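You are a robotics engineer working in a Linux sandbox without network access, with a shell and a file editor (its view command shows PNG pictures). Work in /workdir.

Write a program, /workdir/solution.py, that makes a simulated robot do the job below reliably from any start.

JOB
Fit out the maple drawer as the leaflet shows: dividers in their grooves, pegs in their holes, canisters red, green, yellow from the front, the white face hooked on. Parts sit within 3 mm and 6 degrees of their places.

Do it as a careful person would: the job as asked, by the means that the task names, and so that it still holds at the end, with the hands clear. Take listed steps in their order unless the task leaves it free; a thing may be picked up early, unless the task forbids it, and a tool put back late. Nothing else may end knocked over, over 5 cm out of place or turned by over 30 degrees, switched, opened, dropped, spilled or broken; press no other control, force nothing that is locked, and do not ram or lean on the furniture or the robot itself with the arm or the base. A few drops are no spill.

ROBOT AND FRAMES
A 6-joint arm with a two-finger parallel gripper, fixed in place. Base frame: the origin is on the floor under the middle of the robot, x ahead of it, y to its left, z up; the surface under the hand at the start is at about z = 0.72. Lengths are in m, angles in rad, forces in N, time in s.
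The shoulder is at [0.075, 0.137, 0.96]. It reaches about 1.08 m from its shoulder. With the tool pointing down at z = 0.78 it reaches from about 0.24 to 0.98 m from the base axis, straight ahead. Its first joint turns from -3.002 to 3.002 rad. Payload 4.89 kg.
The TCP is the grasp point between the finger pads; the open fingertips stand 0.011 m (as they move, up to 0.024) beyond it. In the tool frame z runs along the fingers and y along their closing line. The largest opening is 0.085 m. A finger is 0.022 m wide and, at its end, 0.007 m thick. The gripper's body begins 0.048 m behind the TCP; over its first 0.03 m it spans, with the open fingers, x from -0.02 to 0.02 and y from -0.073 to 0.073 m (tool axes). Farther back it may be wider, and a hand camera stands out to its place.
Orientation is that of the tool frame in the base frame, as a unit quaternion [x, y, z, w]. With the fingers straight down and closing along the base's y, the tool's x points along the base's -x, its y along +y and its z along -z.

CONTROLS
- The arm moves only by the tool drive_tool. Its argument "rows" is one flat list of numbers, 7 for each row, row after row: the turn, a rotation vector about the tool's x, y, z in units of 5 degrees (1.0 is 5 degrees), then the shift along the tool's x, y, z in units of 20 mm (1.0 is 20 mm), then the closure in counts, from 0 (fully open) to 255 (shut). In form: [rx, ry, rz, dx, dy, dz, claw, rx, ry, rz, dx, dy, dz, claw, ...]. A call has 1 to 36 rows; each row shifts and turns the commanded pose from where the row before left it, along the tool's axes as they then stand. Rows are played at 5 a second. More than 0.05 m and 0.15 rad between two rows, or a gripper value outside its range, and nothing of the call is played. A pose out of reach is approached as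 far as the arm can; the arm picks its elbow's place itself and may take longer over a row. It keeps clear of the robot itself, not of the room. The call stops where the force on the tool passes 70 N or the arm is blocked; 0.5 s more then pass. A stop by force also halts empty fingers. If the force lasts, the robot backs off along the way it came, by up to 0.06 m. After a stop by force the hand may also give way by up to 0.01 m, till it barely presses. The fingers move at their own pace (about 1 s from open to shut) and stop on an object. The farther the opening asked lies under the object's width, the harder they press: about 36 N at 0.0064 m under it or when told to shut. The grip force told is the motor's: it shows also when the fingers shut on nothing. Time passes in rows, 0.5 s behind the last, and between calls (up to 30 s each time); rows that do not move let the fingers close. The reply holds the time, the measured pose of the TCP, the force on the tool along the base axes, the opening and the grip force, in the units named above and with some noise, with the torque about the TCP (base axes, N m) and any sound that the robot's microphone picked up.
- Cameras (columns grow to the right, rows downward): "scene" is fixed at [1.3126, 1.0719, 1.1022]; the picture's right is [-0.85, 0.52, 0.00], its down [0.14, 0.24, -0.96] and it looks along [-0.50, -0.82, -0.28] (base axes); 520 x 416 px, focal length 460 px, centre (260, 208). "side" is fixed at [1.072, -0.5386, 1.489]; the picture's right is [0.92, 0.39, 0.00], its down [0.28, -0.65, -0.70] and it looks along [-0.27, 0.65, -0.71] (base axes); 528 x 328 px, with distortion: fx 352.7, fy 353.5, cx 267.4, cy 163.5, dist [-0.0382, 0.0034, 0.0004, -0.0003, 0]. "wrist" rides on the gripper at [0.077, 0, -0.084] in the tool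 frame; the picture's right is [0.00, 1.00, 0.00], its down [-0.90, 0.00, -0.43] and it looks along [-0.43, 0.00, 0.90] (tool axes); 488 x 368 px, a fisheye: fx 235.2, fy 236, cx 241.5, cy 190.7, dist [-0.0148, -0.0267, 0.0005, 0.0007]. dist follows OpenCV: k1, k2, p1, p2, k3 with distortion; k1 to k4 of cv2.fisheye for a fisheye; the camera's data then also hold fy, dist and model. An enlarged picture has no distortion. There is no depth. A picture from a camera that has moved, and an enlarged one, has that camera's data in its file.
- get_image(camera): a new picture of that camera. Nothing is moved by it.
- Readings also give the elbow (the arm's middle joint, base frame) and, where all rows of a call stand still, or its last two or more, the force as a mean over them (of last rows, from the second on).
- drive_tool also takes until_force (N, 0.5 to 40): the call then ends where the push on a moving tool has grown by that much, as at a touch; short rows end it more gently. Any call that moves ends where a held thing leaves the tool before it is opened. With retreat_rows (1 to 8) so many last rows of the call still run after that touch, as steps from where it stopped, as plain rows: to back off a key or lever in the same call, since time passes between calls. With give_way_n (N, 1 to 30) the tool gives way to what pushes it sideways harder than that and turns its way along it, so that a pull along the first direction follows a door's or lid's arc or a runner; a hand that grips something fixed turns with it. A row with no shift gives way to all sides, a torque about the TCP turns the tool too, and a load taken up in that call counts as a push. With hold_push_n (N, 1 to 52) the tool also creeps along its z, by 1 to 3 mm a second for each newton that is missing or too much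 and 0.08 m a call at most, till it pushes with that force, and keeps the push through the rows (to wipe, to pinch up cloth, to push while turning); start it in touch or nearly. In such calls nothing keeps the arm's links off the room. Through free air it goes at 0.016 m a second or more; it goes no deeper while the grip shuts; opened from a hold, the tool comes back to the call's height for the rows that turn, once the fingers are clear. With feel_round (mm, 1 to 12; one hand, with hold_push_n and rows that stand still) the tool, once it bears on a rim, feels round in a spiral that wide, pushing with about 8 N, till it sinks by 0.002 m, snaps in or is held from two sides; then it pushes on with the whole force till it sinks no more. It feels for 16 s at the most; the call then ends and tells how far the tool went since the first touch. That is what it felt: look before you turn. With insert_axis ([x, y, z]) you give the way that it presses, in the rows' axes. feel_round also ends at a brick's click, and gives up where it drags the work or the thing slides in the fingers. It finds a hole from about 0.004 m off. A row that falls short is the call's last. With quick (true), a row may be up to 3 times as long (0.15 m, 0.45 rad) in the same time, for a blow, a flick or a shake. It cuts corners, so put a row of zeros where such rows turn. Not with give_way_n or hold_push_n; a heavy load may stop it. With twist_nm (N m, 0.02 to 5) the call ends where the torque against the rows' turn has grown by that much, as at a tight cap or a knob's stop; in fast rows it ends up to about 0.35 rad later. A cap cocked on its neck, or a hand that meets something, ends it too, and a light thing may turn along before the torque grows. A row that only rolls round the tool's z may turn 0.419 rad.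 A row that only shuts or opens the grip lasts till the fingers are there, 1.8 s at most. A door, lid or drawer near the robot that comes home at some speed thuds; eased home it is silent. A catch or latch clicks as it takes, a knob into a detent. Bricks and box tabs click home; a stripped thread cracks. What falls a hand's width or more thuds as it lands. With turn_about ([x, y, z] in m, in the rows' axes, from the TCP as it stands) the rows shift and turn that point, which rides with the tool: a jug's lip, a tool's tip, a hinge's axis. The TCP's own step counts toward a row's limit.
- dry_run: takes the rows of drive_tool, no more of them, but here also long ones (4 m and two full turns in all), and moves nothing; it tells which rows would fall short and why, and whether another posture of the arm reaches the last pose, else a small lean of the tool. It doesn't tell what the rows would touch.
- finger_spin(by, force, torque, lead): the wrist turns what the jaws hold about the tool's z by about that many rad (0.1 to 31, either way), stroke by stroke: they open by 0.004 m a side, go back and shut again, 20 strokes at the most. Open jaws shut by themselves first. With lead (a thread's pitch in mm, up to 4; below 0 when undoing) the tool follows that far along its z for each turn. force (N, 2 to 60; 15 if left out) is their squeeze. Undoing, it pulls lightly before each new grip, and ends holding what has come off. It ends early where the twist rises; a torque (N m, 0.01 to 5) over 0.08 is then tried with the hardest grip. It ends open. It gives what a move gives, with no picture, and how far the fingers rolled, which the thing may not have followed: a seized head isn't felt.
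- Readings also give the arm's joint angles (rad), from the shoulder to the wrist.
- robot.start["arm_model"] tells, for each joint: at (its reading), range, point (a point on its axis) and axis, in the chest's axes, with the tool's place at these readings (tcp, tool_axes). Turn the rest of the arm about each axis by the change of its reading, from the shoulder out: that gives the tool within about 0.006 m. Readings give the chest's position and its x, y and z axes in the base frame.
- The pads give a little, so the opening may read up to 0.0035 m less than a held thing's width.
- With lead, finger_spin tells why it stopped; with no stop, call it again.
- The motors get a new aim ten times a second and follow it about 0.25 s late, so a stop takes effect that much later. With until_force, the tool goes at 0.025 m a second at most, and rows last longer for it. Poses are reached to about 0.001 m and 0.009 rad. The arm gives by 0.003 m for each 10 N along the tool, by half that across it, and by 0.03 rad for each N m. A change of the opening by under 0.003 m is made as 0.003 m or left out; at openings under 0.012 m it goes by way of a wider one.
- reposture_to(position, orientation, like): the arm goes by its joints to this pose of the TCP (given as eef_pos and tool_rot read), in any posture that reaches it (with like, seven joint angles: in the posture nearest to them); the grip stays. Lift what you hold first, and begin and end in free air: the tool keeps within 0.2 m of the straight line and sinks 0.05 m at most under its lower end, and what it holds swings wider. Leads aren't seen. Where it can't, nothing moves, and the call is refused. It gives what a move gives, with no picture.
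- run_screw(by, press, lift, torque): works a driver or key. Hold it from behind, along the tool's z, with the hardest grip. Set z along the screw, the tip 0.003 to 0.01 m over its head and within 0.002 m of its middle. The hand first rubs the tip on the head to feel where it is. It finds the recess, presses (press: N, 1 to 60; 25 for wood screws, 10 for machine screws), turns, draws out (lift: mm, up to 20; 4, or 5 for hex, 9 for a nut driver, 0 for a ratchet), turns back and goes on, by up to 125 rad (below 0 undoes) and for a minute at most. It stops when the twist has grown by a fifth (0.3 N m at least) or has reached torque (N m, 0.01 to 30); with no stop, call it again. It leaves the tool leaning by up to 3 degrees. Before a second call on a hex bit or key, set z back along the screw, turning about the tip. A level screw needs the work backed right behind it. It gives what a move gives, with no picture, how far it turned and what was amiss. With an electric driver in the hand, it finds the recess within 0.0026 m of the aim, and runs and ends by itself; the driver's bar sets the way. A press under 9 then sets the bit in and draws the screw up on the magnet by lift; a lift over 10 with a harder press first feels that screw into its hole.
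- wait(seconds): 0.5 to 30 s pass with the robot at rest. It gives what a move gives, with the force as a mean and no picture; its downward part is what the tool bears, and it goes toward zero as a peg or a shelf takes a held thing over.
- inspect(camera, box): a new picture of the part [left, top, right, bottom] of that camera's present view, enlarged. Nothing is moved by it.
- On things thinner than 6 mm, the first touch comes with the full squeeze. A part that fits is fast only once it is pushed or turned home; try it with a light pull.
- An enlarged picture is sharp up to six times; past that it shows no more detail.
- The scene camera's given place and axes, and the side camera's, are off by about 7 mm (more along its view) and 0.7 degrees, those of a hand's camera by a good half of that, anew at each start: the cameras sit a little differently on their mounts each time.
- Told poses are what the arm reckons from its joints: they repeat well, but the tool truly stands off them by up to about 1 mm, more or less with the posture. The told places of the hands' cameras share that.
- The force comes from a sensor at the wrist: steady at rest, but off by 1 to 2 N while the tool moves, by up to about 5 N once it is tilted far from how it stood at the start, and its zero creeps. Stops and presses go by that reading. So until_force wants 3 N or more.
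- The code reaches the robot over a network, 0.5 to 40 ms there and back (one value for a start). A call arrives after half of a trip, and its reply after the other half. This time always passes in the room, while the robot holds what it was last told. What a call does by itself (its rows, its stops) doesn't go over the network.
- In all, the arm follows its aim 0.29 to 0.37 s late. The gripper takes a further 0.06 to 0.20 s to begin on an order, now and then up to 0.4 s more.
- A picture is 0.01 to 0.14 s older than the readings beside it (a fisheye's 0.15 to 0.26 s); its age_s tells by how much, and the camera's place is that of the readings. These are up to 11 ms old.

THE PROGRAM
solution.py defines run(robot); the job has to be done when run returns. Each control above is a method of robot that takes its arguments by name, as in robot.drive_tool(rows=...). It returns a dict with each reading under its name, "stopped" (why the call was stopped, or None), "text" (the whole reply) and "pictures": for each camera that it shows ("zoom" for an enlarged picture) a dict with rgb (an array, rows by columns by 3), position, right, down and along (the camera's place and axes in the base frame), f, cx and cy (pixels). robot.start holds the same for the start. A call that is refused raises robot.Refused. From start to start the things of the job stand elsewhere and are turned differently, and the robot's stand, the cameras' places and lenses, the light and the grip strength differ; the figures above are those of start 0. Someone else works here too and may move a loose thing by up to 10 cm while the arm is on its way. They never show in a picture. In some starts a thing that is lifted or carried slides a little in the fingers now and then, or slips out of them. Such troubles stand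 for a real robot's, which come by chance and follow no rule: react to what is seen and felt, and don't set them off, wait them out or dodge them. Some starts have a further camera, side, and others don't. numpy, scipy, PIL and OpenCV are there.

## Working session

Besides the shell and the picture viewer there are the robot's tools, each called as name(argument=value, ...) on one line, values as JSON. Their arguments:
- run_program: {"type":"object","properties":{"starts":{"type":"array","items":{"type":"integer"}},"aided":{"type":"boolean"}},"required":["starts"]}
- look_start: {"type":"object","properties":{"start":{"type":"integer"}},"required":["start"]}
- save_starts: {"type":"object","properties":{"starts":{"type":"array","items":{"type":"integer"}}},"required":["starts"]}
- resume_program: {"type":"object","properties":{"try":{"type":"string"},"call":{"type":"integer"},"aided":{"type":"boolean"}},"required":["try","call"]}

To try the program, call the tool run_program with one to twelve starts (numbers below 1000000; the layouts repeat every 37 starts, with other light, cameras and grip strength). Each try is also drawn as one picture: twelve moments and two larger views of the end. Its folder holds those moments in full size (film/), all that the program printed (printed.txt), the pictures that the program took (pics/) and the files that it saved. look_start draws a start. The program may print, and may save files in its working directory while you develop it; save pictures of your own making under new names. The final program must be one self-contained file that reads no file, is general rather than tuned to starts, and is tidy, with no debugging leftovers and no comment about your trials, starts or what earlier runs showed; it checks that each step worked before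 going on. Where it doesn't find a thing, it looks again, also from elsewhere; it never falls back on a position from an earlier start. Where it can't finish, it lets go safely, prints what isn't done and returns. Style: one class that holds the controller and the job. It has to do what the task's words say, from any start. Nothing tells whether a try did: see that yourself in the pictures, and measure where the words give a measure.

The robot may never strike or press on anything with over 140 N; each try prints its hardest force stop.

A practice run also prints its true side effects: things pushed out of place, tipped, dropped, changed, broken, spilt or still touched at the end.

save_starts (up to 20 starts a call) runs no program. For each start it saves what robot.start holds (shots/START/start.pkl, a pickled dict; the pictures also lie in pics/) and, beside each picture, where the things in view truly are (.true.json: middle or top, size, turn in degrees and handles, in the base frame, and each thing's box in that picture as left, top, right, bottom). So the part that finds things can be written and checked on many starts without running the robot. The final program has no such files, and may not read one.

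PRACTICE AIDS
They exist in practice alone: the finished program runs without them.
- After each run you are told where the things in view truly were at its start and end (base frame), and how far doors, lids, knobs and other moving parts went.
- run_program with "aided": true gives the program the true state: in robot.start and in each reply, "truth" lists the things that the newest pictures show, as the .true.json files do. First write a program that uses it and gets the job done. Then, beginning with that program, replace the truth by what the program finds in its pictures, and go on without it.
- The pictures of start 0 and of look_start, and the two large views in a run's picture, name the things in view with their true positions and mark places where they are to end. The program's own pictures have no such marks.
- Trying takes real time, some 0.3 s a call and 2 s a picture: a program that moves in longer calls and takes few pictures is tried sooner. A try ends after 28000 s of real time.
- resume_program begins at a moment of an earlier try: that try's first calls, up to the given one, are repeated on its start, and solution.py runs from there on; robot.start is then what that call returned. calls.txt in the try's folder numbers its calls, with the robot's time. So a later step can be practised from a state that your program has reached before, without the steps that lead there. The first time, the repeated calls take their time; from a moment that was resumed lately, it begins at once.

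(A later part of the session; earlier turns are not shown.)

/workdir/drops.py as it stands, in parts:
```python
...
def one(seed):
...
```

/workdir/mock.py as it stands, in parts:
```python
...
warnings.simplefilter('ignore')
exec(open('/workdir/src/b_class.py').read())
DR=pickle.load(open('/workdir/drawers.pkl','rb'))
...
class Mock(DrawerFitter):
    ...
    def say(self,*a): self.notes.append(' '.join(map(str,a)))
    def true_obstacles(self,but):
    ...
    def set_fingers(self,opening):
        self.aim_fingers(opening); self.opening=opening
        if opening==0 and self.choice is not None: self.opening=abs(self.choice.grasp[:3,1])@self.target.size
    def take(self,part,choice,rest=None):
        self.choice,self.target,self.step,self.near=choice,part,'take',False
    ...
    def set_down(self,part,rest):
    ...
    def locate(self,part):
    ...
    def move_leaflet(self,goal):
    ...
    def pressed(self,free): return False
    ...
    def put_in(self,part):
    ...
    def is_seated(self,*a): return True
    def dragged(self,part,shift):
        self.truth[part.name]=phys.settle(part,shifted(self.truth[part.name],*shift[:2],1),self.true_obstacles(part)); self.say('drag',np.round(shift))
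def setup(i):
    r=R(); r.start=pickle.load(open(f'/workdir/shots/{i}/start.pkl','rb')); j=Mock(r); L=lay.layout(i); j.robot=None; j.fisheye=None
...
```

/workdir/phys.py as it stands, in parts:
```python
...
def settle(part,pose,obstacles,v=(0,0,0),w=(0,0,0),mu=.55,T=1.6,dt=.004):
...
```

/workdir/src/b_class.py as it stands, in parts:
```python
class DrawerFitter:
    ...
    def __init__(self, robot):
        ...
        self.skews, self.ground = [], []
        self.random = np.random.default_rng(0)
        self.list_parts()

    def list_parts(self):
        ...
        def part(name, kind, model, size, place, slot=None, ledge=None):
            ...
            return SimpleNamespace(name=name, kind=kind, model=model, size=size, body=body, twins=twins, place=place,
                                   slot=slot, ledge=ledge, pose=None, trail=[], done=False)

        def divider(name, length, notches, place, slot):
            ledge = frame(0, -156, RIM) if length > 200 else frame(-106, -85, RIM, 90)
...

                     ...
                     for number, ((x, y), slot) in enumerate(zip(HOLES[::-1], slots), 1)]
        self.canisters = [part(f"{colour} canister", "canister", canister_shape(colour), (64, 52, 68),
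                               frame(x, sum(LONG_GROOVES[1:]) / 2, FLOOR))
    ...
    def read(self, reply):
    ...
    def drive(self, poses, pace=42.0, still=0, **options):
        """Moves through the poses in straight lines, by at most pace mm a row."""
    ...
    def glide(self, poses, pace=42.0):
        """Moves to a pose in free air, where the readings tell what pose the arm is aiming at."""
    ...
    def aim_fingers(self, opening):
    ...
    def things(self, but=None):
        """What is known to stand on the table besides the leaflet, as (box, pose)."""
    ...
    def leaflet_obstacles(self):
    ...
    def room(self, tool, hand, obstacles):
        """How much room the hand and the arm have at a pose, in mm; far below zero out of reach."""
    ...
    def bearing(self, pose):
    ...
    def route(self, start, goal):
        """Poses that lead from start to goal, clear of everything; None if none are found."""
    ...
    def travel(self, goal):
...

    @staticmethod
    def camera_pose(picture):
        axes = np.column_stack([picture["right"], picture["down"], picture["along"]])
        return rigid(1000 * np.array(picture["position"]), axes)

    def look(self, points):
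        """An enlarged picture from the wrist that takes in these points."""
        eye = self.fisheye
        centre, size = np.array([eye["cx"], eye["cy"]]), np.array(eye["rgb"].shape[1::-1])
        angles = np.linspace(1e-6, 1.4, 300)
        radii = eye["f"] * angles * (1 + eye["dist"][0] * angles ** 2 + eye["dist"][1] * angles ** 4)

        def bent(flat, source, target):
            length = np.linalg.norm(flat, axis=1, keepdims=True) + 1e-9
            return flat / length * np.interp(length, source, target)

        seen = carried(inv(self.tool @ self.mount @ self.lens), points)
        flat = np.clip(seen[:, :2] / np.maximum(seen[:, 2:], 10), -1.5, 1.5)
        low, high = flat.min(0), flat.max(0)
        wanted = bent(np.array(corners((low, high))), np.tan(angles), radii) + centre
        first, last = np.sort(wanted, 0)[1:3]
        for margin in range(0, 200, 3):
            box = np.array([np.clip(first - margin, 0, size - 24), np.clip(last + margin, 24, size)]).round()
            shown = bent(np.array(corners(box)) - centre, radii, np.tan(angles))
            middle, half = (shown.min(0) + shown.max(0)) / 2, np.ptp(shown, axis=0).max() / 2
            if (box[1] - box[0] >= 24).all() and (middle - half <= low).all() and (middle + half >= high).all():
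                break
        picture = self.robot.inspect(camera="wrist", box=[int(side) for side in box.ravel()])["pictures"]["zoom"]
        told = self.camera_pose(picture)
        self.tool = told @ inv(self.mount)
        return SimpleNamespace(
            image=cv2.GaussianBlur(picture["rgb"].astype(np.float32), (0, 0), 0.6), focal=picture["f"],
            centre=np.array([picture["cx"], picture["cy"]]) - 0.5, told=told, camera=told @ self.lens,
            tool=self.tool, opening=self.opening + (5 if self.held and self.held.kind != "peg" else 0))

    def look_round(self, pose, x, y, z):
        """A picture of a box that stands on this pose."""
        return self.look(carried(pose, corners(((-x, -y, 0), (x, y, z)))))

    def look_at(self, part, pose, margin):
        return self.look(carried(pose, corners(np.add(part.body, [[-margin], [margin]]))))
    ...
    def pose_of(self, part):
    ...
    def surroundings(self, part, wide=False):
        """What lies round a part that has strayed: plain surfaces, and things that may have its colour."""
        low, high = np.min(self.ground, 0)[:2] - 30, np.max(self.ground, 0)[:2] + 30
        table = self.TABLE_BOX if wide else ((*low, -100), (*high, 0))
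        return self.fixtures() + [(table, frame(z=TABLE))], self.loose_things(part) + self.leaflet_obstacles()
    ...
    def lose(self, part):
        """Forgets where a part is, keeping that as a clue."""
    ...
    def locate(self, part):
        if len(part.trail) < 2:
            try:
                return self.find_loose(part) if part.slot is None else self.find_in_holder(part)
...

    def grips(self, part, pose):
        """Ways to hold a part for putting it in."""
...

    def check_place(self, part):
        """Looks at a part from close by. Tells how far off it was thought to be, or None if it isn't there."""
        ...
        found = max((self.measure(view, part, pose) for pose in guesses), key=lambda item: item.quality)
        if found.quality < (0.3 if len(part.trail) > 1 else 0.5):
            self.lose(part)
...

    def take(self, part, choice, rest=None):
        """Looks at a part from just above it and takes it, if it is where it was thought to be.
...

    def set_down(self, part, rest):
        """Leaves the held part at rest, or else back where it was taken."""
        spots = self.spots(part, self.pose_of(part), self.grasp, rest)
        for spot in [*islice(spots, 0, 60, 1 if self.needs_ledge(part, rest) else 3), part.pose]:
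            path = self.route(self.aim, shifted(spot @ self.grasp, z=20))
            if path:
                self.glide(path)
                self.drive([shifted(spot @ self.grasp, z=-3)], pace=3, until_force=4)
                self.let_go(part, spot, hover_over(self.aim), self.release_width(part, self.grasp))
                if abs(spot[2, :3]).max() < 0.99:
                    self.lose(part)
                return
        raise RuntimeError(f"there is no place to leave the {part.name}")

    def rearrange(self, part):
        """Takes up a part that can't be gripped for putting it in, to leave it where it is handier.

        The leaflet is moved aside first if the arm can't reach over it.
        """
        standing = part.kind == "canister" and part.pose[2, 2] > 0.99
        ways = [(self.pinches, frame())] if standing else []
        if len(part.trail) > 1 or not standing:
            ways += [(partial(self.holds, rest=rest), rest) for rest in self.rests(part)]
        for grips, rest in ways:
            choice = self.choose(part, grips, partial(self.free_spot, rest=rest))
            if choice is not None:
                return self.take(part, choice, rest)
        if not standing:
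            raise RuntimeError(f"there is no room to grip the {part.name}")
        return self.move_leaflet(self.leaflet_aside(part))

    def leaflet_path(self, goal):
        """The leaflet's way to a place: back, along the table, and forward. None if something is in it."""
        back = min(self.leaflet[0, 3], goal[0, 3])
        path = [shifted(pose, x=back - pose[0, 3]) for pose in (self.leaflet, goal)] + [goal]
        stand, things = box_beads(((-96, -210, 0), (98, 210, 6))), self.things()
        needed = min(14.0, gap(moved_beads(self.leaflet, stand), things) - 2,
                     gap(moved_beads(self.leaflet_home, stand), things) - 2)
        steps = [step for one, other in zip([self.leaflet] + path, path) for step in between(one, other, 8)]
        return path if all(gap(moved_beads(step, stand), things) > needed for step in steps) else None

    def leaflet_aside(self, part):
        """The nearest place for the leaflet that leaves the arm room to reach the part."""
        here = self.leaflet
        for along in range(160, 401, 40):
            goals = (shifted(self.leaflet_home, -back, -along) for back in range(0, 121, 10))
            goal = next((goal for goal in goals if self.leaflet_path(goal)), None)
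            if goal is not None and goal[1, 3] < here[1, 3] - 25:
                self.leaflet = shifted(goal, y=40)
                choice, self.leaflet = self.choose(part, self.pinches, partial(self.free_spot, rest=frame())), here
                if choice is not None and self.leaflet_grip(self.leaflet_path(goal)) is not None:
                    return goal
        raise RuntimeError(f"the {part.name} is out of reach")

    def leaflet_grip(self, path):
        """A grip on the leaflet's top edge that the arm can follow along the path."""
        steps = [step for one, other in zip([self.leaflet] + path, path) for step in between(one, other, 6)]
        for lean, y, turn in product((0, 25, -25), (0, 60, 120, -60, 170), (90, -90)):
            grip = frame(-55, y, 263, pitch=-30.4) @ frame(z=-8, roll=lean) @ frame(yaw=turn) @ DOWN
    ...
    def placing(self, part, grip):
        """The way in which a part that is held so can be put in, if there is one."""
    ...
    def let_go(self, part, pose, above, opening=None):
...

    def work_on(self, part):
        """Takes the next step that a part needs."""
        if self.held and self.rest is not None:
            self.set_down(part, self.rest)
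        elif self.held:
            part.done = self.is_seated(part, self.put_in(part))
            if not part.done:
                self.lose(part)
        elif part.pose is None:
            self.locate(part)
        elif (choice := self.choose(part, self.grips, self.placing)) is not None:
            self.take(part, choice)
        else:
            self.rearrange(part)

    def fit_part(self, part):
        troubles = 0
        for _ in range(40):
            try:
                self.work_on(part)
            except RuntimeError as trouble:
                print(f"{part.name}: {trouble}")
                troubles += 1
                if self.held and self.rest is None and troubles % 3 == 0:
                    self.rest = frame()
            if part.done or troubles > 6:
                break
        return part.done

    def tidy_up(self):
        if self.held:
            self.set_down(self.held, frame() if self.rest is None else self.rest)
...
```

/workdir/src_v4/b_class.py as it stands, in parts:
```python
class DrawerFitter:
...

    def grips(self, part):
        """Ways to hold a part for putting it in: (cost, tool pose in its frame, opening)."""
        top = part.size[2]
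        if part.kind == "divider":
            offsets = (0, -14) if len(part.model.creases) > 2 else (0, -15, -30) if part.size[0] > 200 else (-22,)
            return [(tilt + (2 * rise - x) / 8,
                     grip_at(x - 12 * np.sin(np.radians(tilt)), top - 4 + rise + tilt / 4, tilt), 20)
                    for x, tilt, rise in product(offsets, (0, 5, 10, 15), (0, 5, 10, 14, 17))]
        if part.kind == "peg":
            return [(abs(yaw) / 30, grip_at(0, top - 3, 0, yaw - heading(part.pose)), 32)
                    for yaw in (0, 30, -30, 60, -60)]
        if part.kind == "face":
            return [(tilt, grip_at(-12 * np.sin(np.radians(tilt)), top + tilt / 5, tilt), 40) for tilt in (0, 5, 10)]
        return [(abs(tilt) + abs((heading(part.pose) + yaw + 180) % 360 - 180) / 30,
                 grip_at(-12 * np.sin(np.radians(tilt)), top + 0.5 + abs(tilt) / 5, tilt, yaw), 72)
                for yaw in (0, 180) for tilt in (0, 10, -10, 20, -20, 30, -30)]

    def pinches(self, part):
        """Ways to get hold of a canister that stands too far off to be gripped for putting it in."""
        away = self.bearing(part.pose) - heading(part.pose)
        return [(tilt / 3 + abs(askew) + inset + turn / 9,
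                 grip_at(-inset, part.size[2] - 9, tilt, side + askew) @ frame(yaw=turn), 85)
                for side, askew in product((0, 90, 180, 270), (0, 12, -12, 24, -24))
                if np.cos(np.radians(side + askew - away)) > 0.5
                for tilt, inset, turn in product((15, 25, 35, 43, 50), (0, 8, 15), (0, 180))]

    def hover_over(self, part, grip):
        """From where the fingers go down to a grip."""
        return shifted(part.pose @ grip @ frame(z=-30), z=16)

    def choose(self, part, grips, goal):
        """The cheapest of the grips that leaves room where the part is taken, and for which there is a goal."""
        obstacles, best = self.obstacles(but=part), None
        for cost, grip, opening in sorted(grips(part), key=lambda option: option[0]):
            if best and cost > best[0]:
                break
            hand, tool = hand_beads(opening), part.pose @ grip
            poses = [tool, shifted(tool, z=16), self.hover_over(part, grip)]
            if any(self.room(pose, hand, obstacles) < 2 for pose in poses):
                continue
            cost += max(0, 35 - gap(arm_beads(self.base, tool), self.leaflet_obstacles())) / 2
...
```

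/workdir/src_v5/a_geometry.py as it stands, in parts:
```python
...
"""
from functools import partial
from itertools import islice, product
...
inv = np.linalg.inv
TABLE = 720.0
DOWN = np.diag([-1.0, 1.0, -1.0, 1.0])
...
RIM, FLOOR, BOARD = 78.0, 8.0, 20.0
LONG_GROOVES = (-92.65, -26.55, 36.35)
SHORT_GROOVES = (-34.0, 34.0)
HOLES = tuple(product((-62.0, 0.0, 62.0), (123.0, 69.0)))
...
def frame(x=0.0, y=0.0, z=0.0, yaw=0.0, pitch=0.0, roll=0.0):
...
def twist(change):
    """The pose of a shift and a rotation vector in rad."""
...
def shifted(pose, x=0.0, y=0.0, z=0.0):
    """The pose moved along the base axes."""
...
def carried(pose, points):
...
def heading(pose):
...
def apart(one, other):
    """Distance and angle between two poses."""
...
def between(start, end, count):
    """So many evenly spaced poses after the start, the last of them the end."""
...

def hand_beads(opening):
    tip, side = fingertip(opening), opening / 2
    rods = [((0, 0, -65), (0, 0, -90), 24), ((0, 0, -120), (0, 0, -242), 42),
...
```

```bash
cd /workdir && python3 - <<'E'
s=open('src/b_class.py').read()
def sub(a,b,n=1):
    global s
    assert s.count(a)>=1,a
    s=s.replace(a,b)
def between_marks(a,b,new):
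    global s
    i=s.index(a); k=s.index(b,i); s=s[:i]+new+s[k:]

# shared models for parts that are alike
between_marks('        def divider(name, length, notches, place, slot):','        self.canisters = [part(','''        def divider(name, model, place, slot):
            length = np.ptp(model.cloud[:, 0])
            ledge = frame(0, -156, RIM) if length > 200 else frame(-106, -85, RIM, 90)
            return part(name, "divider", model, (length, 8, 45), place, frame(0, 80 - 40 * slot, 6), ledge)

        notched = divider_shape(207, [(x, 45) for x in SHORT_GROOVES])
        plain, short, peg = divider_shape(207, []), divider_shape(122, [(0, 0)]), peg_shape()
        self.dividers = [
            divider("long notched divider", notched, frame(0, LONG_GROOVES[0], FLOOR), 1),
            divider("first plain divider", plain, frame(0, LONG_GROOVES[1], FLOOR), 0),
            divider("second plain divider", plain, frame(0, LONG_GROOVES[2], FLOOR), 2),
            divider("back short divider", short, frame(SHORT_GROOVES[0], -92.45, FLOOR, 90), 3),
            divider("front short divider", short, frame(SHORT_GROOVES[1], -92.45, FLOOR, 90), 4)]
        slots = [frame(x, y, 5.2) for x, y in product((-24, 24), (55, 0, -55))]
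        self.pegs = [part(f"peg {number}", "peg", peg, (16, 16, 66), frame(x, y, BOARD - 11), slot)
                     for number, ((x, y), slot) in enumerate(zip(HOLES[::-1], slots), 1)]
''')

between_marks('    def grips(self, part, pose):','    def check_place(self, part):','''    def grips(self, part):
        """Ways to hold a part for putting it in."""
        length, width, top = part.size
        if part.kind == "peg":
            return [hold(2 * rise, grip_at(0, top - 3 + rise), opening) for rise in (0, 7, 13) for opening in (32, 24)]
        if part.kind == "canister":
            return [hold(abs(tilt), grip_at(0, top + 0.5 + abs(tilt) / 5, tilt, 12), 72)
                    for tilt in (0, 10, -10, 20, -20, 30, -30)]
        if part is self.face:
            offsets, found = (0,), [hold(tilt, grip_at(0, top + tilt / 5, tilt, 12), 40) for tilt in (0, 5, 10)]
        else:
            offsets = (-22,) if length < 200 else (0, -14) if len(part.model.telltales) else (0, -15, -30)
            found = [hold(tilt + (2 * rise - x) / 8, grip_at(x, top - 4 + rise + tilt / 4, tilt, 12), 20)
                     for x, tilt, rise in product(offsets, (0, 5, 10, 15), (0, 5, 10, 14, 17))]
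        if self.has_strayed(part):
            # A board that lies or leans is taken askew by its top edge, and turns into line as the fingers shut.
            found += [hold(30 + (lean / 13) ** 2 - x / 8 + abs(below - 28.5) / 4 + tilt, grip_at(x, top + 7.5, tilt),
                           width + 8 + 2 * below * np.sin(np.radians(abs(lean))),
                           frame(z=top - below, roll=lean) @ frame(z=below - top))
                      for x, tilt, lean, below in product(offsets, (0, 10), (10, -10, 20, -20, 28, -28, 35, -35),
                                                          (8, 18, 28.5, 37, 45))]
        return found

    def pinches(self, part):
        """Ways to get hold of a canister that stands too far off to be gripped for putting it in."""
        away = self.bearing(part.pose) - heading(part.pose)
        return [hold(abs(askew) + inset + turn / 9 + rise,
                     frame(yaw=side) @ grip_at(-inset, part.size[2] - 9 + rise, tilt) @ frame(yaw=turn),
                     85, frame(yaw=askew))
                for side, askew in product((0, 90), range(-24, 25, 6))
                if abs(np.cos(np.radians(side + askew - away))) > 0.5
                for tilt, inset, turn, rise in product((15, 25, 35, 39, 43, 47, 51, 56), (0, 8, 15), (0, 180), (0, 6))]

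    def holds(self, part, rest):
        """Any ways to get hold of a part, however it lies, in which it can be left at rest."""
        middle, half = middle_of(part.model), np.ptp(part.model.cloud, axis=0) / 2
        core = half - {"peg": 5, "canister": 5}.get(part.kind, 1)
        sides = [frame(yaw=yaw) for yaw in (0, 90, 180, 270)] + [frame(roll=90), frame(roll=-90)]
        if part.kind == "peg":
            sides = [frame(yaw=yaw) for yaw in range(0, 360, 12)] + sides[4:]
        near = [(box, inv(part.pose) @ where) for box, where in self.obstacles(but=part)
                if clearances(carried(part.pose, [middle]), [(box, where)])[0] < 140 + half.max()]
        own = [(box, frame()) for box in (part.body, *part.model.boxes)]
        pitches = [frame(pitch=pitch) for pitch in range(0, 360, 15)]
        for side, spare in product(sides, (14, 7)):
            width = 2 * half @ abs(side[:3, 1])
            wide, shut, tip = hand_beads(width + spare), hand_beads(width), fingertip(width)
            turns = [(turned, steep) for turned in (frame(*middle) @ side @ pitch for pitch in pitches)
                     if (steep := max(slant(part.pose @ turned), min(slant(rest @ twin @ turned)
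                                                                     for twin in part.twins))) < 68]
            if width > 70 or not turns:
                continue
            shares = (0, 0.2, -0.2, 0.45, -0.45, 0.7, -0.7)
            grasps = np.array([turned @ frame(share * across, 0, min(deep + 4, 20) - tip) for turned, _ in turns
                               for across, _, deep in [half @ abs(turned[:3, :3])] for share in shares])
            grasps, fits = backed_off(grasps, [(np.r_[wide, shut], near), (wide, own)])
            pads = np.array(lattice((-10, 10, 21), (0, 0, 1), (tip - 36, tip, 37)))
            for grasp, steep in zip(grasps[fits], np.repeat([steep for _, steep in turns], len(shares))[fits]):
                touch = carried(grasp, pads) - middle
                touch = touch[(abs(touch) <= core).all(1)]
                if len(touch) >= (20 if part.kind == "peg" else 32):
                    cost = steep / 4 + 1200 / len(touch) + np.linalg.norm(touch.mean(0)) / 4 - spare / 2
                    yield hold(cost, grasp, width + spare)

    def choose(self, part, grips, goal):
        """The cheapest of the grips that leaves room where the part is taken, and for which there is a goal."""
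        options, obstacles, body, best = [], self.obstacles(but=part), box_beads(part.body), None
        for pose, option in grips:
            tool = pose @ option.grip
            roll = abs((heading(tool @ DOWN) - self.bearing(tool) + 190) % 360 - 180)
            cost = option.cost + slant(tool) / 3 + (roll / 55) ** 3 + self.random.uniform(0, 6) * max(self.setbacks - 1, 0)
            options += [SimpleNamespace(**{**vars(option), "pose": pose, "cost": cost})] * (slant(tool) < 72)
        sunk = min(gap(moved_beads(part.pose, body), obstacles), 0) - 2
        for option in sorted(options, key=lambda option: option.cost):
            if best and option.cost > best.cost:
                break
            hand, tool = hand_beads(option.opening), option.pose @ option.grip
            poses = [tool, shifted(tool, z=16), *between(tool, hover_over(tool), 3)]
            if (any(self.room(pose, hand, obstacles) < 2 for pose in poses)
                    or gap(moved_beads(shifted(tool, z=part.lift) @ inv(option.grasp), body), obstacles) < sunk):
                continue
            option.cost += max(0, 35 - gap(arm_beads(self.base, tool), self.leaflet_obstacles())) / 2
            if (best is None or option.cost < best.cost) and goal(part, option.grasp) is not None:
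                best = option
        return best

''')
open('/tmp/b_tmp.py','w').write(s)
E
grep -n "grip_at(" src/*.py | cut -c1-170
```

```text
src/a_geometry.py:670:def grip_at(x, z, tilt=0.0, yaw=0.0):
src/b_class.py:588:            return [hold(2 * rise, grip_at(0, top - 3 + rise), opening) for rise in (0, 7, 13) for opening in (32, 24)]
src/b_class.py:590:            return [hold(abs(tilt), grip_at(-12 * np.sin(np.radians(tilt)), top + 0.5 + abs(tilt) / 5, tilt), 72)
src/b_class.py:593:            return [hold(tilt, grip_at(-12 * np.sin(np.radians(tilt)), top + tilt / 5, tilt), 40) for tilt in (0, 5, 10)]
src/b_class.py:596:                      grip_at(x - 12 * np.sin(np.radians(tilt)), top - 4 + rise + tilt / 4, tilt), 20)
src/b_class.py:600:            found += [hold(30 + abs(lean - 28) / 2 - x / 8 - pivot / 4, grip_at(x, top + 7.5),
src/b_class.py:609:        return [hold(abs(askew) + inset + turn / 9, grip_at(-inset, part.size[2] - 9, tilt, side) @ frame(yaw=turn),
src/b_class.py:765:            again = [shifted(spot @ lean @ grip_at(0, 0, yaw=yaw), z=15) for yaw in (0, 180)]
src/b_class.py:1025:        tips = grip_at(top[0], top[2] - 3)
```

```bash
cd /workdir && cat > ed.py <<'E'
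class Ed:
    def __init__(s,f): s.f=f; s.s=open(f).read()
    def sub(s,a,b):
        assert s.s.count(a)==1,(s.s.count(a),a); s.s=s.s.replace(a,b)
    def all(s,a,b):
        assert a in s.s,a; s.s=s.s.replace(a,b)
    def span(s,a,b,new):
        i=s.s.index(a); k=s.s.index(b,i); s.s=s.s[:i]+new+s.s[k:]
    def save(s): compile(s.s,s.f,'exec'); open(s.f,'w').write(s.s)
E
python3 - <<'E'
from ed import Ed
g=Ed('src/a_geometry.py')
g.sub("from functools import partial","from functools import lru_cache, partial")
g.sub("def hand_beads(opening):\n","@lru_cache(256)\ndef hand_beads(opening):\n")
g.sub('''def grip_at(x, z,''','''def backed_off(tools, checks):
    """Draws tools back along their fingers till they pass the checks, each of spheres against (box, pose) pairs.

    Only those that then have room are returned.
    """
    tools, lack = np.array(tools), np.ones(len(tools))
    for attempt in range(10):
        tight = np.flatnonzero(lack > 0)
        if len(tight):
            tools[tight, :3, 3] -= (lack[tight, None] + 0.3 * attempt) * tools[tight, :3, 2] * (attempt > 0)
            gaps = []
            for spheres, obstacles in checks:
                points = spheres[:, :3] @ tools[tight, :3, :3].transpose(0, 2, 1) + tools[tight, None, :3, 3]
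                gaps.append(clearances(points.reshape(-1, 3), obstacles).reshape(len(tight), -1) - spheres[:, 3])
            lack[tight] = 2.1 - np.hstack(gaps).min(1)
    return tools[lack <= 0]


def grip_at(x, z,''')
g.save()

e=Ed('src/b_class.py')
e.span('        def divider(name, length, notches, place, slot):','        self.canisters = [part(','''        def divider(name, model, place, slot):
            length = np.ptp(model.cloud[:, 0])
            ledge = frame(0, -156, RIM) if length > 200 else frame(-106, -85, RIM, 90)
            return part(name, "divider", model, (length, 8, 45), place, frame(0, 80 - 40 * slot, 6), ledge)

        notched = divider_shape(207, [(x, 45) for x in SHORT_GROOVES])
        plain, short, peg = divider_shape(207, []), divider_shape(122, [(0, 0)]), peg_shape()
        self.dividers = [
            divider("long notched divider", notched, frame(0, LONG_GROOVES[0], FLOOR), 1),
            divider("first plain divider", plain, frame(0, LONG_GROOVES[1], FLOOR), 0),
            divider("second plain divider", plain, frame(0, LONG_GROOVES[2], FLOOR), 2),
            divider("back short divider", short, frame(SHORT_GROOVES[0], -92.45, FLOOR, 90), 3),
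            divider("front short divider", short, frame(SHORT_GROOVES[1], -92.45, FLOOR, 90), 4)]
        slots = [frame(x, y, 5.2) for x, y in product((-24, 24), (55, 0, -55))]
        self.pegs = [part(f"peg {number}", "peg", peg, (16, 16, 66), frame(x, y, BOARD - 11), slot)
                     for number, ((x, y), slot) in enumerate(zip(HOLES[::-1], slots), 1)]
''')
e.sub("slot=slot, ledge=ledge, pose=None, trail=[], done=False)","slot=slot, ledge=ledge, lift=20 if kind == \"canister\" else 35,\n                                   pose=None, trail=[], done=False)")
e.sub("        self.random = np.random.default_rng(0)\n","        self.random, self.setbacks = np.random.default_rng(0), 0\n")

e.span('    def grips(self, part, pose):','    def check_place(self, part):','''    @staticmethod
    def has_strayed(part):
        return len(part.trail) > 1

    def grips(self, part, pose):
        """Ways to hold a part for putting it in."""
        def tilted(x, z, tilt):
            return grip_at(x - 12 * np.sin(np.radians(tilt)), z, tilt)

        length, width, top = part.size
        if part.kind == "peg":
            return [hold(2 * rise, grip_at(0, top - 3 + rise), opening) for rise in (0, 7, 13) for opening in (32, 24)]
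        if part.kind == "canister":
            return [hold(abs(tilt), tilted(0, top + 0.5 + abs(tilt) / 5, tilt), 72)
                    for tilt in (0, 10, -10, 20, -20, 30, -30)]
        if part is self.face:
            offsets, found = (0,), [hold(tilt, tilted(0, top + tilt / 5, tilt), 40) for tilt in (0, 5, 10)]
        else:
            offsets = (-22,) if length < 200 else (0, -14) if len(part.model.telltales) else (0, -15, -30)
            found = [hold(tilt + (2 * rise - x) / 8, tilted(x, top - 4 + rise + tilt / 4, tilt), 20)
                     for x, tilt, rise in product(offsets, (0, 5, 10, 15), (0, 5, 10, 14, 17))]
        if self.has_strayed(part):
            # A board that lies or leans is taken askew by its top edge, and turns into line as the fingers shut.
            for x, tilt, lean, below in product(offsets, (0, 10), (10, 20, 28, 35), (8, 18, 28.5, 37, 45)):
                found += [hold(30 + (lean / 13) ** 2 - x / 8 + abs(below - 28.5) / 4 + tilt,
                               tilted(x, top + 7.5, tilt), width + 8 + 2 * below * np.sin(np.radians(lean)),
                               frame(z=top - below, roll=roll) @ frame(z=below - top)) for roll in (lean, -lean)]
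        return found

    def pinches(self, part, pose):
        """Ways to get hold of a canister that stands too far off to be gripped for putting it in."""
        away = self.bearing(pose) - heading(pose)
        return [hold(abs(askew) + inset + turn / 9 + 2 * rise,
                     grip_at(-inset, part.size[2] - 9 + rise, tilt, side) @ frame(yaw=turn), 85, frame(yaw=askew))
                for side, askew in product((0, 90), range(-24, 25, 6))
                if np.cos(np.radians(side + askew - away)) > 0.5
                for tilt, inset, turn, rise in product((15, 25, 35, 39, 43, 47, 51, 56), (0, 8, 15), (0, 180), (0, 6))]

    def holds(self, part, pose, rest):
        """Any ways to get hold of a part, however it lies, in which it can be left at rest."""
        middle, half = middle_of(part.model), np.ptp(part.model.cloud, axis=0) / 2
        core, least = half - (1 if part.ledge is not None else 5), 20 if part.kind == "peg" else 32
        around = [(box, inv(pose) @ where) for box, where in self.obstacles(but=part)
                  if clearances(carried(pose, [middle]), [(box, where)])[0] < 130 + half.max()]
        around.append((self.TABLE_BOX, inv(rest)))
        own = [(box, frame()) for box in (part.body, *part.model.boxes)]
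        yaws = (0, 10, 20) if part.kind == "peg" else (0, 90, 180, 270)
        sides = [frame(*middle, yaw=yaw) for yaw in yaws] + [frame(*middle, roll=roll) for roll in (90, -90)]
        pitches = [frame(pitch=pitch) for pitch in range(0, 360, 15)]
        for side in sides:
            width = 16 if part.kind == "peg" and side[2, 2] > 0.5 else 2 * half @ abs(side[:3, 1])
            turns = [turn for turn in side @ pitches if max(slant(pose @ turn), slant(rest @ turn)) < 68]
            if width > 70 or not turns:
                continue
            tip = fingertip(width)
            pads = np.array(lattice((-10, 10, 21), (0, 0, 1), (tip - 36, tip, 37)))
            deepest = [turn @ frame(share * across, 0, min(deep + 4, 20) - tip)
                       for turn in turns for across, _, deep in [half @ abs(turn[:3, :3])]
                       for share in (0, 0.2, -0.2, 0.45, -0.45, 0.7, -0.7)]
            for spare in (14, 7):
                wide = hand_beads(width + spare)
                for grasp in backed_off(deepest, [(np.r_[wide, hand_beads(width)], around), (wide, own)]):
                    touch = carried(grasp, pads) - middle
                    touch = touch[(abs(touch) <= core).all(1)]
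                    if len(touch) >= least:
                        steep = max(slant(pose @ grasp), slant(rest @ grasp))
                        cost = steep / 4 + 1200 / len(touch) + np.linalg.norm(touch.mean(0)) / 4 - spare / 2
                        yield hold(cost, grasp, width + spare)

    def choose(self, part, grips, rest=None):
        """The cheapest of the grips that leaves room where the part is taken, and at its place or at a rest."""
        options, obstacles, body, best = [], self.obstacles(but=part), box_beads(part.body), None
        for pose in (part.pose @ twin for twin in part.twins):
            for option in grips(part, pose):
                tool = pose @ option.grip
                roll = abs((heading(tool @ DOWN) - self.bearing(tool) + 190) % 360 - 180)
                whim = 6 * self.random.random() * max(self.setbacks - 1, 0)
                option.cost += slant(tool) / 3 + (roll / 55) ** 3 + whim
                option.pose, option.rest = pose, rest
                options += [option] * (slant(tool) < 72)
        sunk, refusals = min(gap(moved_beads(part.pose, body), obstacles), 0) - 2, []
        for option in sorted(options, key=lambda option: option.cost):
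            if best and option.cost > best.cost:
                break
            hand, tool = hand_beads(option.opening), option.pose @ option.grip
            poses = [tool, shifted(tool, z=16), *between(tool, hover_over(tool), 3)]
            if (any(self.room(pose, hand, obstacles) < 2 for pose in poses)
                    or gap(moved_beads(shifted(tool, z=part.lift) @ inv(option.grasp), body), obstacles) < sunk):
                continue
            option.cost += max(0, 35 - gap(arm_beads(self.base, tool), self.leaflet_obstacles())) / 2
            if best and option.cost >= best.cost or sum(apart(option.grasp, one)[1] < 5 for one in refusals) > 1:
                continue
            if rest is None:
                best = option if self.placing(part, option.grasp) else best
            elif next(self.spots(part, option.pose, option.grasp, rest), None) is None:
                refusals.append(option.grasp)
            else:
                best = option
        return best

    def way_to_take(self, part):
        """A grip by which a part can be put in, or else left where it is handier; None if there is none."""
        ways, standing = [(self.grips, None)], part.kind == "canister" and part.pose[2, 2] > 0.99
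        if standing:
            ways.append((self.pinches, frame()))
        if self.has_strayed(part) or not standing:
            ways += [(partial(self.holds, rest=rest), rest) for rest in self.rests(part)]
        return next(filter(None, (self.choose(part, *way) for way in ways)), None)

''')
e.sub("if found.quality < (0.3 if len(part.trail) > 1 else 0.5):","if found.quality < (0.3 if self.has_strayed(part) else 0.5):")
e.sub("        if len(part.trail) < 2:\n","        if not self.has_strayed(part):\n")
e.span('    def take(self, part, choice, rest=None):','    def set_down(self, part, rest):','''    def take(self, part, choice):
        """Looks at a part from just above it and takes it, if it is where it was thought to be."""
        part.pose = choice.pose
        self.aim_fingers(choice.opening)
        self.travel(hover_over(part.pose @ choice.grip))
        offset = self.check_place(part)
        if offset is None or offset > 6:
            return
        skew = frame(y=-np.median(self.skews or [0]))
        tool = part.pose @ choice.grip @ skew
        above = hover_over(tool)
        self.drive([above] + between(above, tool, 3)[:1])
        reached = self.drive([tool], pace=5, until_force=5)
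        if not reached and apart(self.tool, tool)[0] < 3:
            reached = self.drive([self.aim @ frame(z=-1.5)], still=2)
        x, _, z = (inv(tool) @ self.tool)[:3, 3]
        width, widest = (self.width_of(part, grip) for grip in (choice.grasp, choice.grip))
        if reached:
            self.set_fingers(0)
        if not reached or not width - 3.5 < self.opening < widest + 1.5:
            self.set_fingers(choice.opening)
            self.drive([above])
            self.lose(part)
            raise RuntimeError(f"the fingers did not shut on the {part.name}")
        self.held, self.grasp, self.rest = part, choice.grasp @ skew @ frame(x, 0, z), choice.rest
        part.trail.append(part.pose)
        part.slot = None
        reachable = arm_beads(self.base, shifted(self.aim, z=part.lift)) is not None
        self.glide([shifted(self.aim, z=part.lift if reachable else 16)], pace=22)
        if self.opening > width + 3:
            self.grasp = choice.grip @ inv(choice.grasp) @ self.grasp

    @staticmethod
    def width_of(part, grasp):
        """How wide a part is between the fingers."""
        across = abs(grasp[:3, 1])
        return 16.0 if part.kind == "peg" and across[2] < 0.5 else float(across @ part.size)

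    def release_width(self, part, grasp):
        return min(self.width_of(part, grasp) + (33 if part.kind == "canister" else 16), 85)

    # ------------------------------------- what lies badly or is out of reach

    def rests(self, part):
        """Poses over the table that bring a part nearer to standing upright, the best first."""
        def lying(**turn):
            pose = frame(**turn) @ frame(z=-part.size[2] / 2)
            solid = [point for box in (part.body, *part.model.boxes) for point in corners(box)]
            return shifted(pose, z=-carried(pose, solid)[:, 2].min())

        if part.pose[2, 2] > 0.95:
            return [frame()]
        if part is self.face:
            return [frame(), lying(roll=130)]
        if part.kind == "divider":
            # One that lies flat can be taken by its top edge only where that juts out, as on the drawer's rim.
            return [frame(), shifted(lying(roll=90), z=RIM), lying(roll=90), lying(roll=130)]
        return [frame(), lying(pitch=90), lying(roll=90)]

    def known_table(self):
        """Two corners of the table top as far as things have been seen to stand on it."""
        return np.min(self.ground, 0)[:2] - 30, np.max(self.ground, 0)[:2] + 30

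    def table_spots(self, part, here, grasp, rest):
        """Poses on the bare table. Those that are near, take little turning and have room round them come first."""
        low, high = self.known_table()
        cells = np.stack(np.meshgrid(*map(np.arange, low, high - (50, 0), (5, 5)), [TABLE + 3], indexing="ij"), -1)
        space = clearances(cells.reshape(-1, 3), self.things(but=part) + self.leaflet_obstacles())
        space, centres = np.pad(space.reshape(cells.shape[:2]), 1), cells[::4, ::4].reshape(-1, 3)[:, :2]
        radii = np.hypot(*(centres - self.base[:2]).T)
        centres = centres[(radii > 430) & (radii < 885)]
        swings = np.degrees(np.arctan2(*(centres - self.base[:2]).T[::-1])) - self.bearing(here)
        outline = lattice(*((low, high, int((high - low) / 25) + 2) for low, high in zip(*part.body)))
        options, unturned = [], heading(here @ grasp) - heading(rest @ grasp)
        for turn in range(-180, 180, 20):
            points = centres[:, None] + carried(frame(yaw=unturned + turn) @ rest, outline)[:, :2]
            rows, columns = np.clip(((points - low) / 5).round().astype(int) + 1, 0, np.subtract(space.shape, 1)).T
            room = space[rows, columns].min(0)
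            costs = np.hypot(*(centres - here[:2, 3]).T) + 1.5 * abs(turn - swings / 2) + 4 * np.maximum(60 - room, 0)
            options += [(cost, *centre, unturned + turn) for cost, centre in zip(costs[room > 22], centres[room > 22])]
        options.sort()
        for index in np.unique((np.linspace(0, 1, 200, endpoint=False) ** 3 * len(options)).astype(int))[:len(options)]:
            _, x, y, yaw = options[index]
            yield frame(x, y, TABLE, yaw) @ rest

    def spots(self, part, here, grasp, rest):
        """Poses in which a part that is held so can be left at rest and taken again, the best first."""
        if rest[2, 3] > RIM and part.kind == "divider":
            found = [self.drawer @ frame(yaw=yaw) @ frame(x, -156) @ rest for yaw in (0, 180) for x in (0, -30, 30)]
        else:
            found = self.table_spots(part, here, grasp, rest)
        obstacles, hand = self.obstacles(but=part), hand_beads(self.release_width(part, grasp))
        lean = twist(np.r_[0, 0, part.size[2], 0.6 * np.cross((0, 0, 1), rest[2, :3])])
        for spot in found:
            again = [shifted(spot @ lean @ grip_at(0, 0, yaw=yaw), z=15) for yaw in (0, 180)]
            if (all(self.room(tool, hand, obstacles) > 1 for tool in (spot @ grasp, hover_over(spot @ grasp)))
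                    and (rest[2, 2] < -0.5 or any(self.room(tool, hand_beads(85), obstacles) > 4 for tool in again))):
                yield spot

''')
e.span('    def set_down(self, part, rest):','    def leaflet_path(self, goal):','''    def set_down(self, part, rest):
        """Leaves the held part at rest, or else back where it was taken."""
        for spot in [*islice(self.spots(part, self.pose_of(part), self.grasp, rest), 12), part.pose]:
            path = self.route(self.aim, shifted(spot @ self.grasp, z=20))
            if path:
                self.glide(path)
                self.drive([shifted(spot @ self.grasp, z=-3)], pace=3, until_force=4)
                self.let_go(part, spot, hover_over(self.aim), self.release_width(part, self.grasp))
                if abs(spot[2, :3]).max() < 0.99:
                    self.lose(part)
                return
        raise RuntimeError(f"there is no place to leave the {part.name}")

    def would_help(self, part, *changes):
        """Whether there would be a way to take a part with these (part, pose) changes."""
        before = [(other, other.pose) for other, _ in changes]
        for other, pose in changes:
            other.pose = pose
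        choice = self.way_to_take(part)
        for other, pose in before:
            other.pose = pose
        return choice is not None

    def drags(self, part):
        """Poses of the shut fingers on top of a part, each with a shift that both are free to make; short ones first."""
        obstacles, hand, (low, high) = self.obstacles(but=part), hand_beads(0), self.known_table()
        solid = np.concatenate([moved_beads(part.pose, box_beads(box)) for box in (part.body, *part.model.boxes)])
        middle = carried(part.pose, middle_of(part.model))
        top = solid[np.hypot(*(solid[:, :2] - middle[:2]).T) < 12, 2].max()
        tools = [frame(*middle[:2], top, toward, lean) @ frame(z=25, yaw=self.bearing(part.pose) - toward + yaw) @ DOWN
                 for lean in (0, 15, 28) for toward in range(0, 360 if lean else 1, 45)
                 for yaw in (0, 30, -30, 60, -60, 90, -90, 135, -135)]
        tools = [tool for tool in tools if min(self.room(shifted(tool, z=z), hand, obstacles) for z in (0, 25)) > 2]
        sunk = min(gap(solid, obstacles), 0) - 1.5
        ways = [frame(yaw=heading(self.drawer) + angle)[:2, 0] for angle in range(0, 360, 15)]
        for length in (15, 35, 70, 110, 150):
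            steps = np.linspace(0, length, length // 7 + 2)
            ways = [way for way in ways if (low < middle[:2] + length * way).all()
                    and (middle[:2] + length * way < high - (60, 20)).all()
                    and all(gap(solid + (*step * way, 0, 0), obstacles) > sunk for step in steps)]
            for way in sorted(ways, key=lambda way: self.random.random())[:8]:
                tool = next((tool for tool in tools if all(self.room(shifted(tool, *step * way), hand, obstacles) > 2
                                                           for step in steps[::-2])), None)
                if tool is not None:
                    yield tool, length * way

    def drag(self, part, tool, shift):
        """Draws a part along under the shut fingers, following it down if it sinks."""
        self.aim_fingers(0)
        self.travel(shifted(tool, z=25))
        self.lose(part)
        free, count = self.force, int(np.linalg.norm(shift) / 20) + 1
        for step in range(1, count + 1):
            if not self.pressed(free):
                self.drive([shifted(self.aim, z=tool[2, 3] - 12 - self.aim[2, 3])], pace=3, until_force=3)
                self.drive([shifted(self.aim, z=-2.5)], still=2)
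            if not self.drive([shifted(self.aim, *shift / count)], pace=5, still=2, until_force=15):
                break
        part.trail.append(shifted(part.trail[-1], *shift * step / count))
        self.glide([shifted(self.aim, z=25)], pace=12)

    def make_room(self, part):
        """For a part that there is no way to take: moves it, a part that waits next to it, or the leaflet."""
        body = moved_beads(part.pose, box_beads(part.body))
        gaps = [(gap(body, [(other.body, other.pose)]), other) for other in self.parts
                if other is not part and not other.done and other.pose is not None]
        near = [other for distance, other in sorted(gaps, key=lambda item: item[0]) if distance < 60]
        if near and self.has_strayed(part) and self.would_help(part, *((other, None) for other in near)):
            for other in near:
                choice = self.choose(other, self.grips, None if other.model is part.model else frame())
                if choice:
                    return self.take(other, choice)
        drags = list(self.drags(part)) if self.has_strayed(part) else []
        for tool, shift in drags:
            if self.would_help(part, (part, shifted(part.pose, *shift))):
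                return self.drag(part, tool, shift)
        aside = self.leaflet_aside(part)
        if aside is not None:
            return self.move_leaflet(aside)
        if not drags:
            raise RuntimeError(f"there is no way to grip the {part.name}")
        return self.drag(part, *drags[self.random.integers(len(drags))])

''')
e.span('    def leaflet_aside(self, part):','    def leaflet_grip(self, path):','''    def leaflet_aside(self, part):
        """The nearest place for the leaflet that leaves the arm room to take the part, if there is one."""
        def helps(pose):
            self.leaflet = pose
            choice, self.leaflet = self.way_to_take(part), here
            return choice is not None

        here = self.leaflet
        for along in range(160, 401, 40) if helps(shifted(here, z=2000)) else ():
            goals = (shifted(self.leaflet_home, -back, -along) for back in range(0, 121, 10))
            goal = next((goal for goal in goals if self.leaflet_path(goal)), None)
            if (goal is not None and goal[1, 3] < here[1, 3] - 25 and helps(shifted(goal, y=40))
                    and self.leaflet_grip(self.leaflet_path(goal)) is not None):
                return goal
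        return None

''')
e.sub('''        low, high = np.min(self.ground, 0)[:2] - 30, np.max(self.ground, 0)[:2] + 30
        table =''','''        low, high = self.known_table()
        table =''')
e.span('    def work_on(self, part):','    def tidy_up(self):','''    def work_on(self, part):
        """Takes the next step that a part needs, which may be with another that is in its way."""
        held, lost = self.held, [other for other in self.parts if other.pose is None and other.trail]
        if held and self.rest is not None:
            self.set_down(held, self.rest)
        elif held:
            held.done = self.is_seated(held, self.put_in(held))
            if not held.done:
                self.lose(held)
        elif lost or part.pose is None:
            self.locate(lost[0] if lost else part)
        elif choice := self.way_to_take(part):
            self.take(part, choice)
        else:
            self.make_room(part)

    def fit_part(self, part):
        self.setbacks = 0
        for _ in range(40):
            try:
                self.work_on(part)
            except RuntimeError as trouble:
                print(f"{part.name}: {trouble}")
                self.setbacks += 1
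                if self.held and self.rest is None and self.setbacks % 3 == 0:
                    self.rest = frame()
            if part.done or self.setbacks > 6:
                break
        return part.done

''')
e.save()
m=Ed('mock.py')
m.span("    def take(self,part,choice,rest=None):","    def check_place","""    def take(self,part,choice):
        self.choice,self.target,self.step,self.near=choice,part,'take',False
        self.say(('take' if choice.rest is None else 'hold')+('' if part is self.main else '*'),'c%.0f s%.0f o%.0f'%(choice.cost,slant(choice.pose@choice.grip),choice.opening)); super().take(part,choice); self.choice=None
    def fit_part(self,part): self.main=part; return super().fit_part(part)
    def make_room(self,part):
        n=len(self.notes)
        try: return super().make_room(part)
        except RuntimeError: self.setbacks+=9; raise
""")
m.sub("abs(self.choice.grasp[:3,1])@self.target.size","self.width_of(self.target,self.choice.grasp)")
m.span("    def dragged(self","def setup(i)","""    def drag(self,part,tool,shift):
        self.step='drag'; self.aim_fingers(0); self.travel(shifted(tool,z=25)); self.lose(part); self.aim=self.tool=shifted(tool,*shift,25)
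        P=self.truth[part.name]
        for k in range(3): P=phys.settle(part,shifted(P,*shift/3,.5),self.true_obstacles(part))
        self.truth[part.name]=P; part.trail.append(P); self.say('drag',np.round(shift))
""")
m.save()
E
export OMP_NUM_THREADS=1 OPENBLAS_NUM_THREADS=1;  LIMIT=100 timeout 575 python3 drops.py ids 3 38 70 77 56 91 150 210 213 245 290 332 357 367 371 413 444 427 472 476 490 486 549 2>&1 | cut -c1-260
```

```text
38 ok second plain divider (29 -188 38) ax(0.16 -0.41 0.90) row 4/15 worst 6 put take c48 s14 o58 1s
56 ok back short divider (15 -212 39) ax(0.30 0.38 -0.87) row 10/27 worst 0 set hold c21 s23 o22|set [-257. -372.    4.] up-0.0|hold c13 s0 o59|set [   0. -156.   82.] up0.0|take c58 s62 o43 4s
3 ok long notched divider (60 -269 34) ax(-0.00 0.86 0.51) row 2/12 worst 6 put hold* c0 s0 o20|set [-136. -392.   22.] up1.0|hold* c3 s0 o20|set [-116. -352.   22.] up1.0|drag [14.  4.]|hold* c3 s0 o20|set [ -96. -232.   22.] up1.0|hold c3 s0 o59|set [   0. -
77 ok back short divider (-171 -98 4) ax(-0.00 1.00 0.00) row 16/26 worst 6 put drag [  9. -34.]|hold c43 s15 o59|set [   0. -156.   82.] up0.0|take c58 s62 o43 9s
91 ok first plain divider (6 -172 22) ax(0.00 0.00 1.00) row 4/13 worst 2 drag drag [ -4. -14.]|take c41 s20 o41 3s
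150 ok long notched divider (-11 -97 48) ax(-0.35 -0.94 -0.00) row 6/11 worst 6 put take c66 s54 o49 0s
210 ok back short divider (-75 -81 57) ax(-0.00 1.00 -0.00) row 17/28 worst 6 put drag [25. 25.]|hold c6 s0 o59|set [   0. -156.   82.] up0.0|take c58 s62 o43 7s
213 ok back short divider (-32 -193 24) ax(0.00 0.98 -0.21) row 12/29 worst 0 set drag [15.  0.]|drag [15.  0.]|drag [110.   0.]|hold c11 s0 o59|set [   0. -156.   82.] up0.0|take c58 s62 o43 15s
245 ok second plain divider (-15 -181 22) ax(-0.00 0.00 1.00) row 6/15 worst 6 put take c48 s28 o58 0s
290 ok first plain divider (7 -201 18) ax(0.13 0.99 0.02) row 6/14 worst 3 put take* c0 s0 o20|take c61 s54 o68 3s
332 ok long notched divider (18 -199 4) ax(-0.00 -1.00 0.00) row 6/14 worst 6 put drag [ 25. -25.]|hold c39 s0 o59|set [   0. -156.   82.] up0.0|take c55 s62 o43 14s
70 ok first plain divider (15 -182 22) ax(0.00 -0.31 0.95) row 3/12 worst 4 look drag [-13.  -7.]|drag [-110.    1.]|take c49 s31 o43 65s
367 ok first plain divider (24 -188 4) ax(-0.00 -1.00 0.00) row 3/13 worst 6 drag drag [ 25. -25.]|hold c54 s15 o59|set [   0. -156.   82.] up0.0|take c55 s62 o43 25s
357 ok first plain divider (35 -195 4) ax(0.00 -1.00 0.00) row 2/12 worst 5 set drag [15.  4.]|drag [35. -0.]|hold c43 s15 o59|set [   0. -156.   82.] up0.0|take c55 s62 o43 65s
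413 FAIL long notched divider (10 -168 22) ax(-0.00 -0.00 1.00) row 5/11 worst 44 look ! there is no way to grip the long notched divider 3s
371 ok first plain divider (8 -198 4) ax(0.00 1.00 -0.00) row 4/12 worst 4 look drag [-70.  -1.]|drag [-15.  -0.]|hold c23 s0 o59|set [  -0. -156.   82.] up0.0|take c55 s62 o43 40s
444 ok front short divider (-143 -84 4) ax(0.00 -1.00 -0.00) row 16/29 worst 6 put drag [-35.  61.]|hold c30 s0 o52|set [   0. -156.   82.] up0.0|take c58 s62 o43 14s
472 ok second plain divider (12 -173 23) ax(0.00 -0.18 0.98) row 5/15 worst 3 set drag [-70.  -0.]|hold c32 s10 o22|set [-176. -394.   22.] up1.0|take c0 s0 o20 14s
476 ok long notched divider (55 -205 4) ax(0.00 -1.00 -0.00) row 4/13 worst 6 put hold* c0 s0 o20|set [-174. -286.   22.] up1.0|hold c57 s15 o59|set [  -0. -156.   82.] up0.0|take c55 s62 o43 3s
427 ok second plain divider (4 -206 4) ax(0.00 1.00 -0.00) row 5/15 worst 0 set drag [-68.  18.]|hold* c0 s0 o32|set [ -70. -278.   33.] up1.0|hold c55 s15 o52|set [   0. -156.   82.] up0.0|take c55 s62 o43 38s
486 ok front short divider (-25 -222 14) ax(-0.00 -0.89 -0.47) row 10/29 worst 6 put hold c69 s63 o22|set [-273. -328.    4.] up-0.0|hold c21 s0 o59|set [   0. -156.   82.] up0.0|take c58 s62 o43 4s
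490 FAIL first plain divider (-7 -122 47) ax(-0.34 -0.94 0.00) row 5/13 worst 44 look ! there is no way to grip the first plain divider 3s
549 ok long notched divider (24 -209 4) ax(-0.00 -1.00 -0.00) row 4/12 worst 6 put hold* c0 s0 o20|set [-317. -375.   22.] up1.0|hold c26 s0 o59|set [ -30. -156.   82.] up0.0|take c55 s62 o43 3s
ok 21 of 23 mean 15s FAILED: 413 490
```

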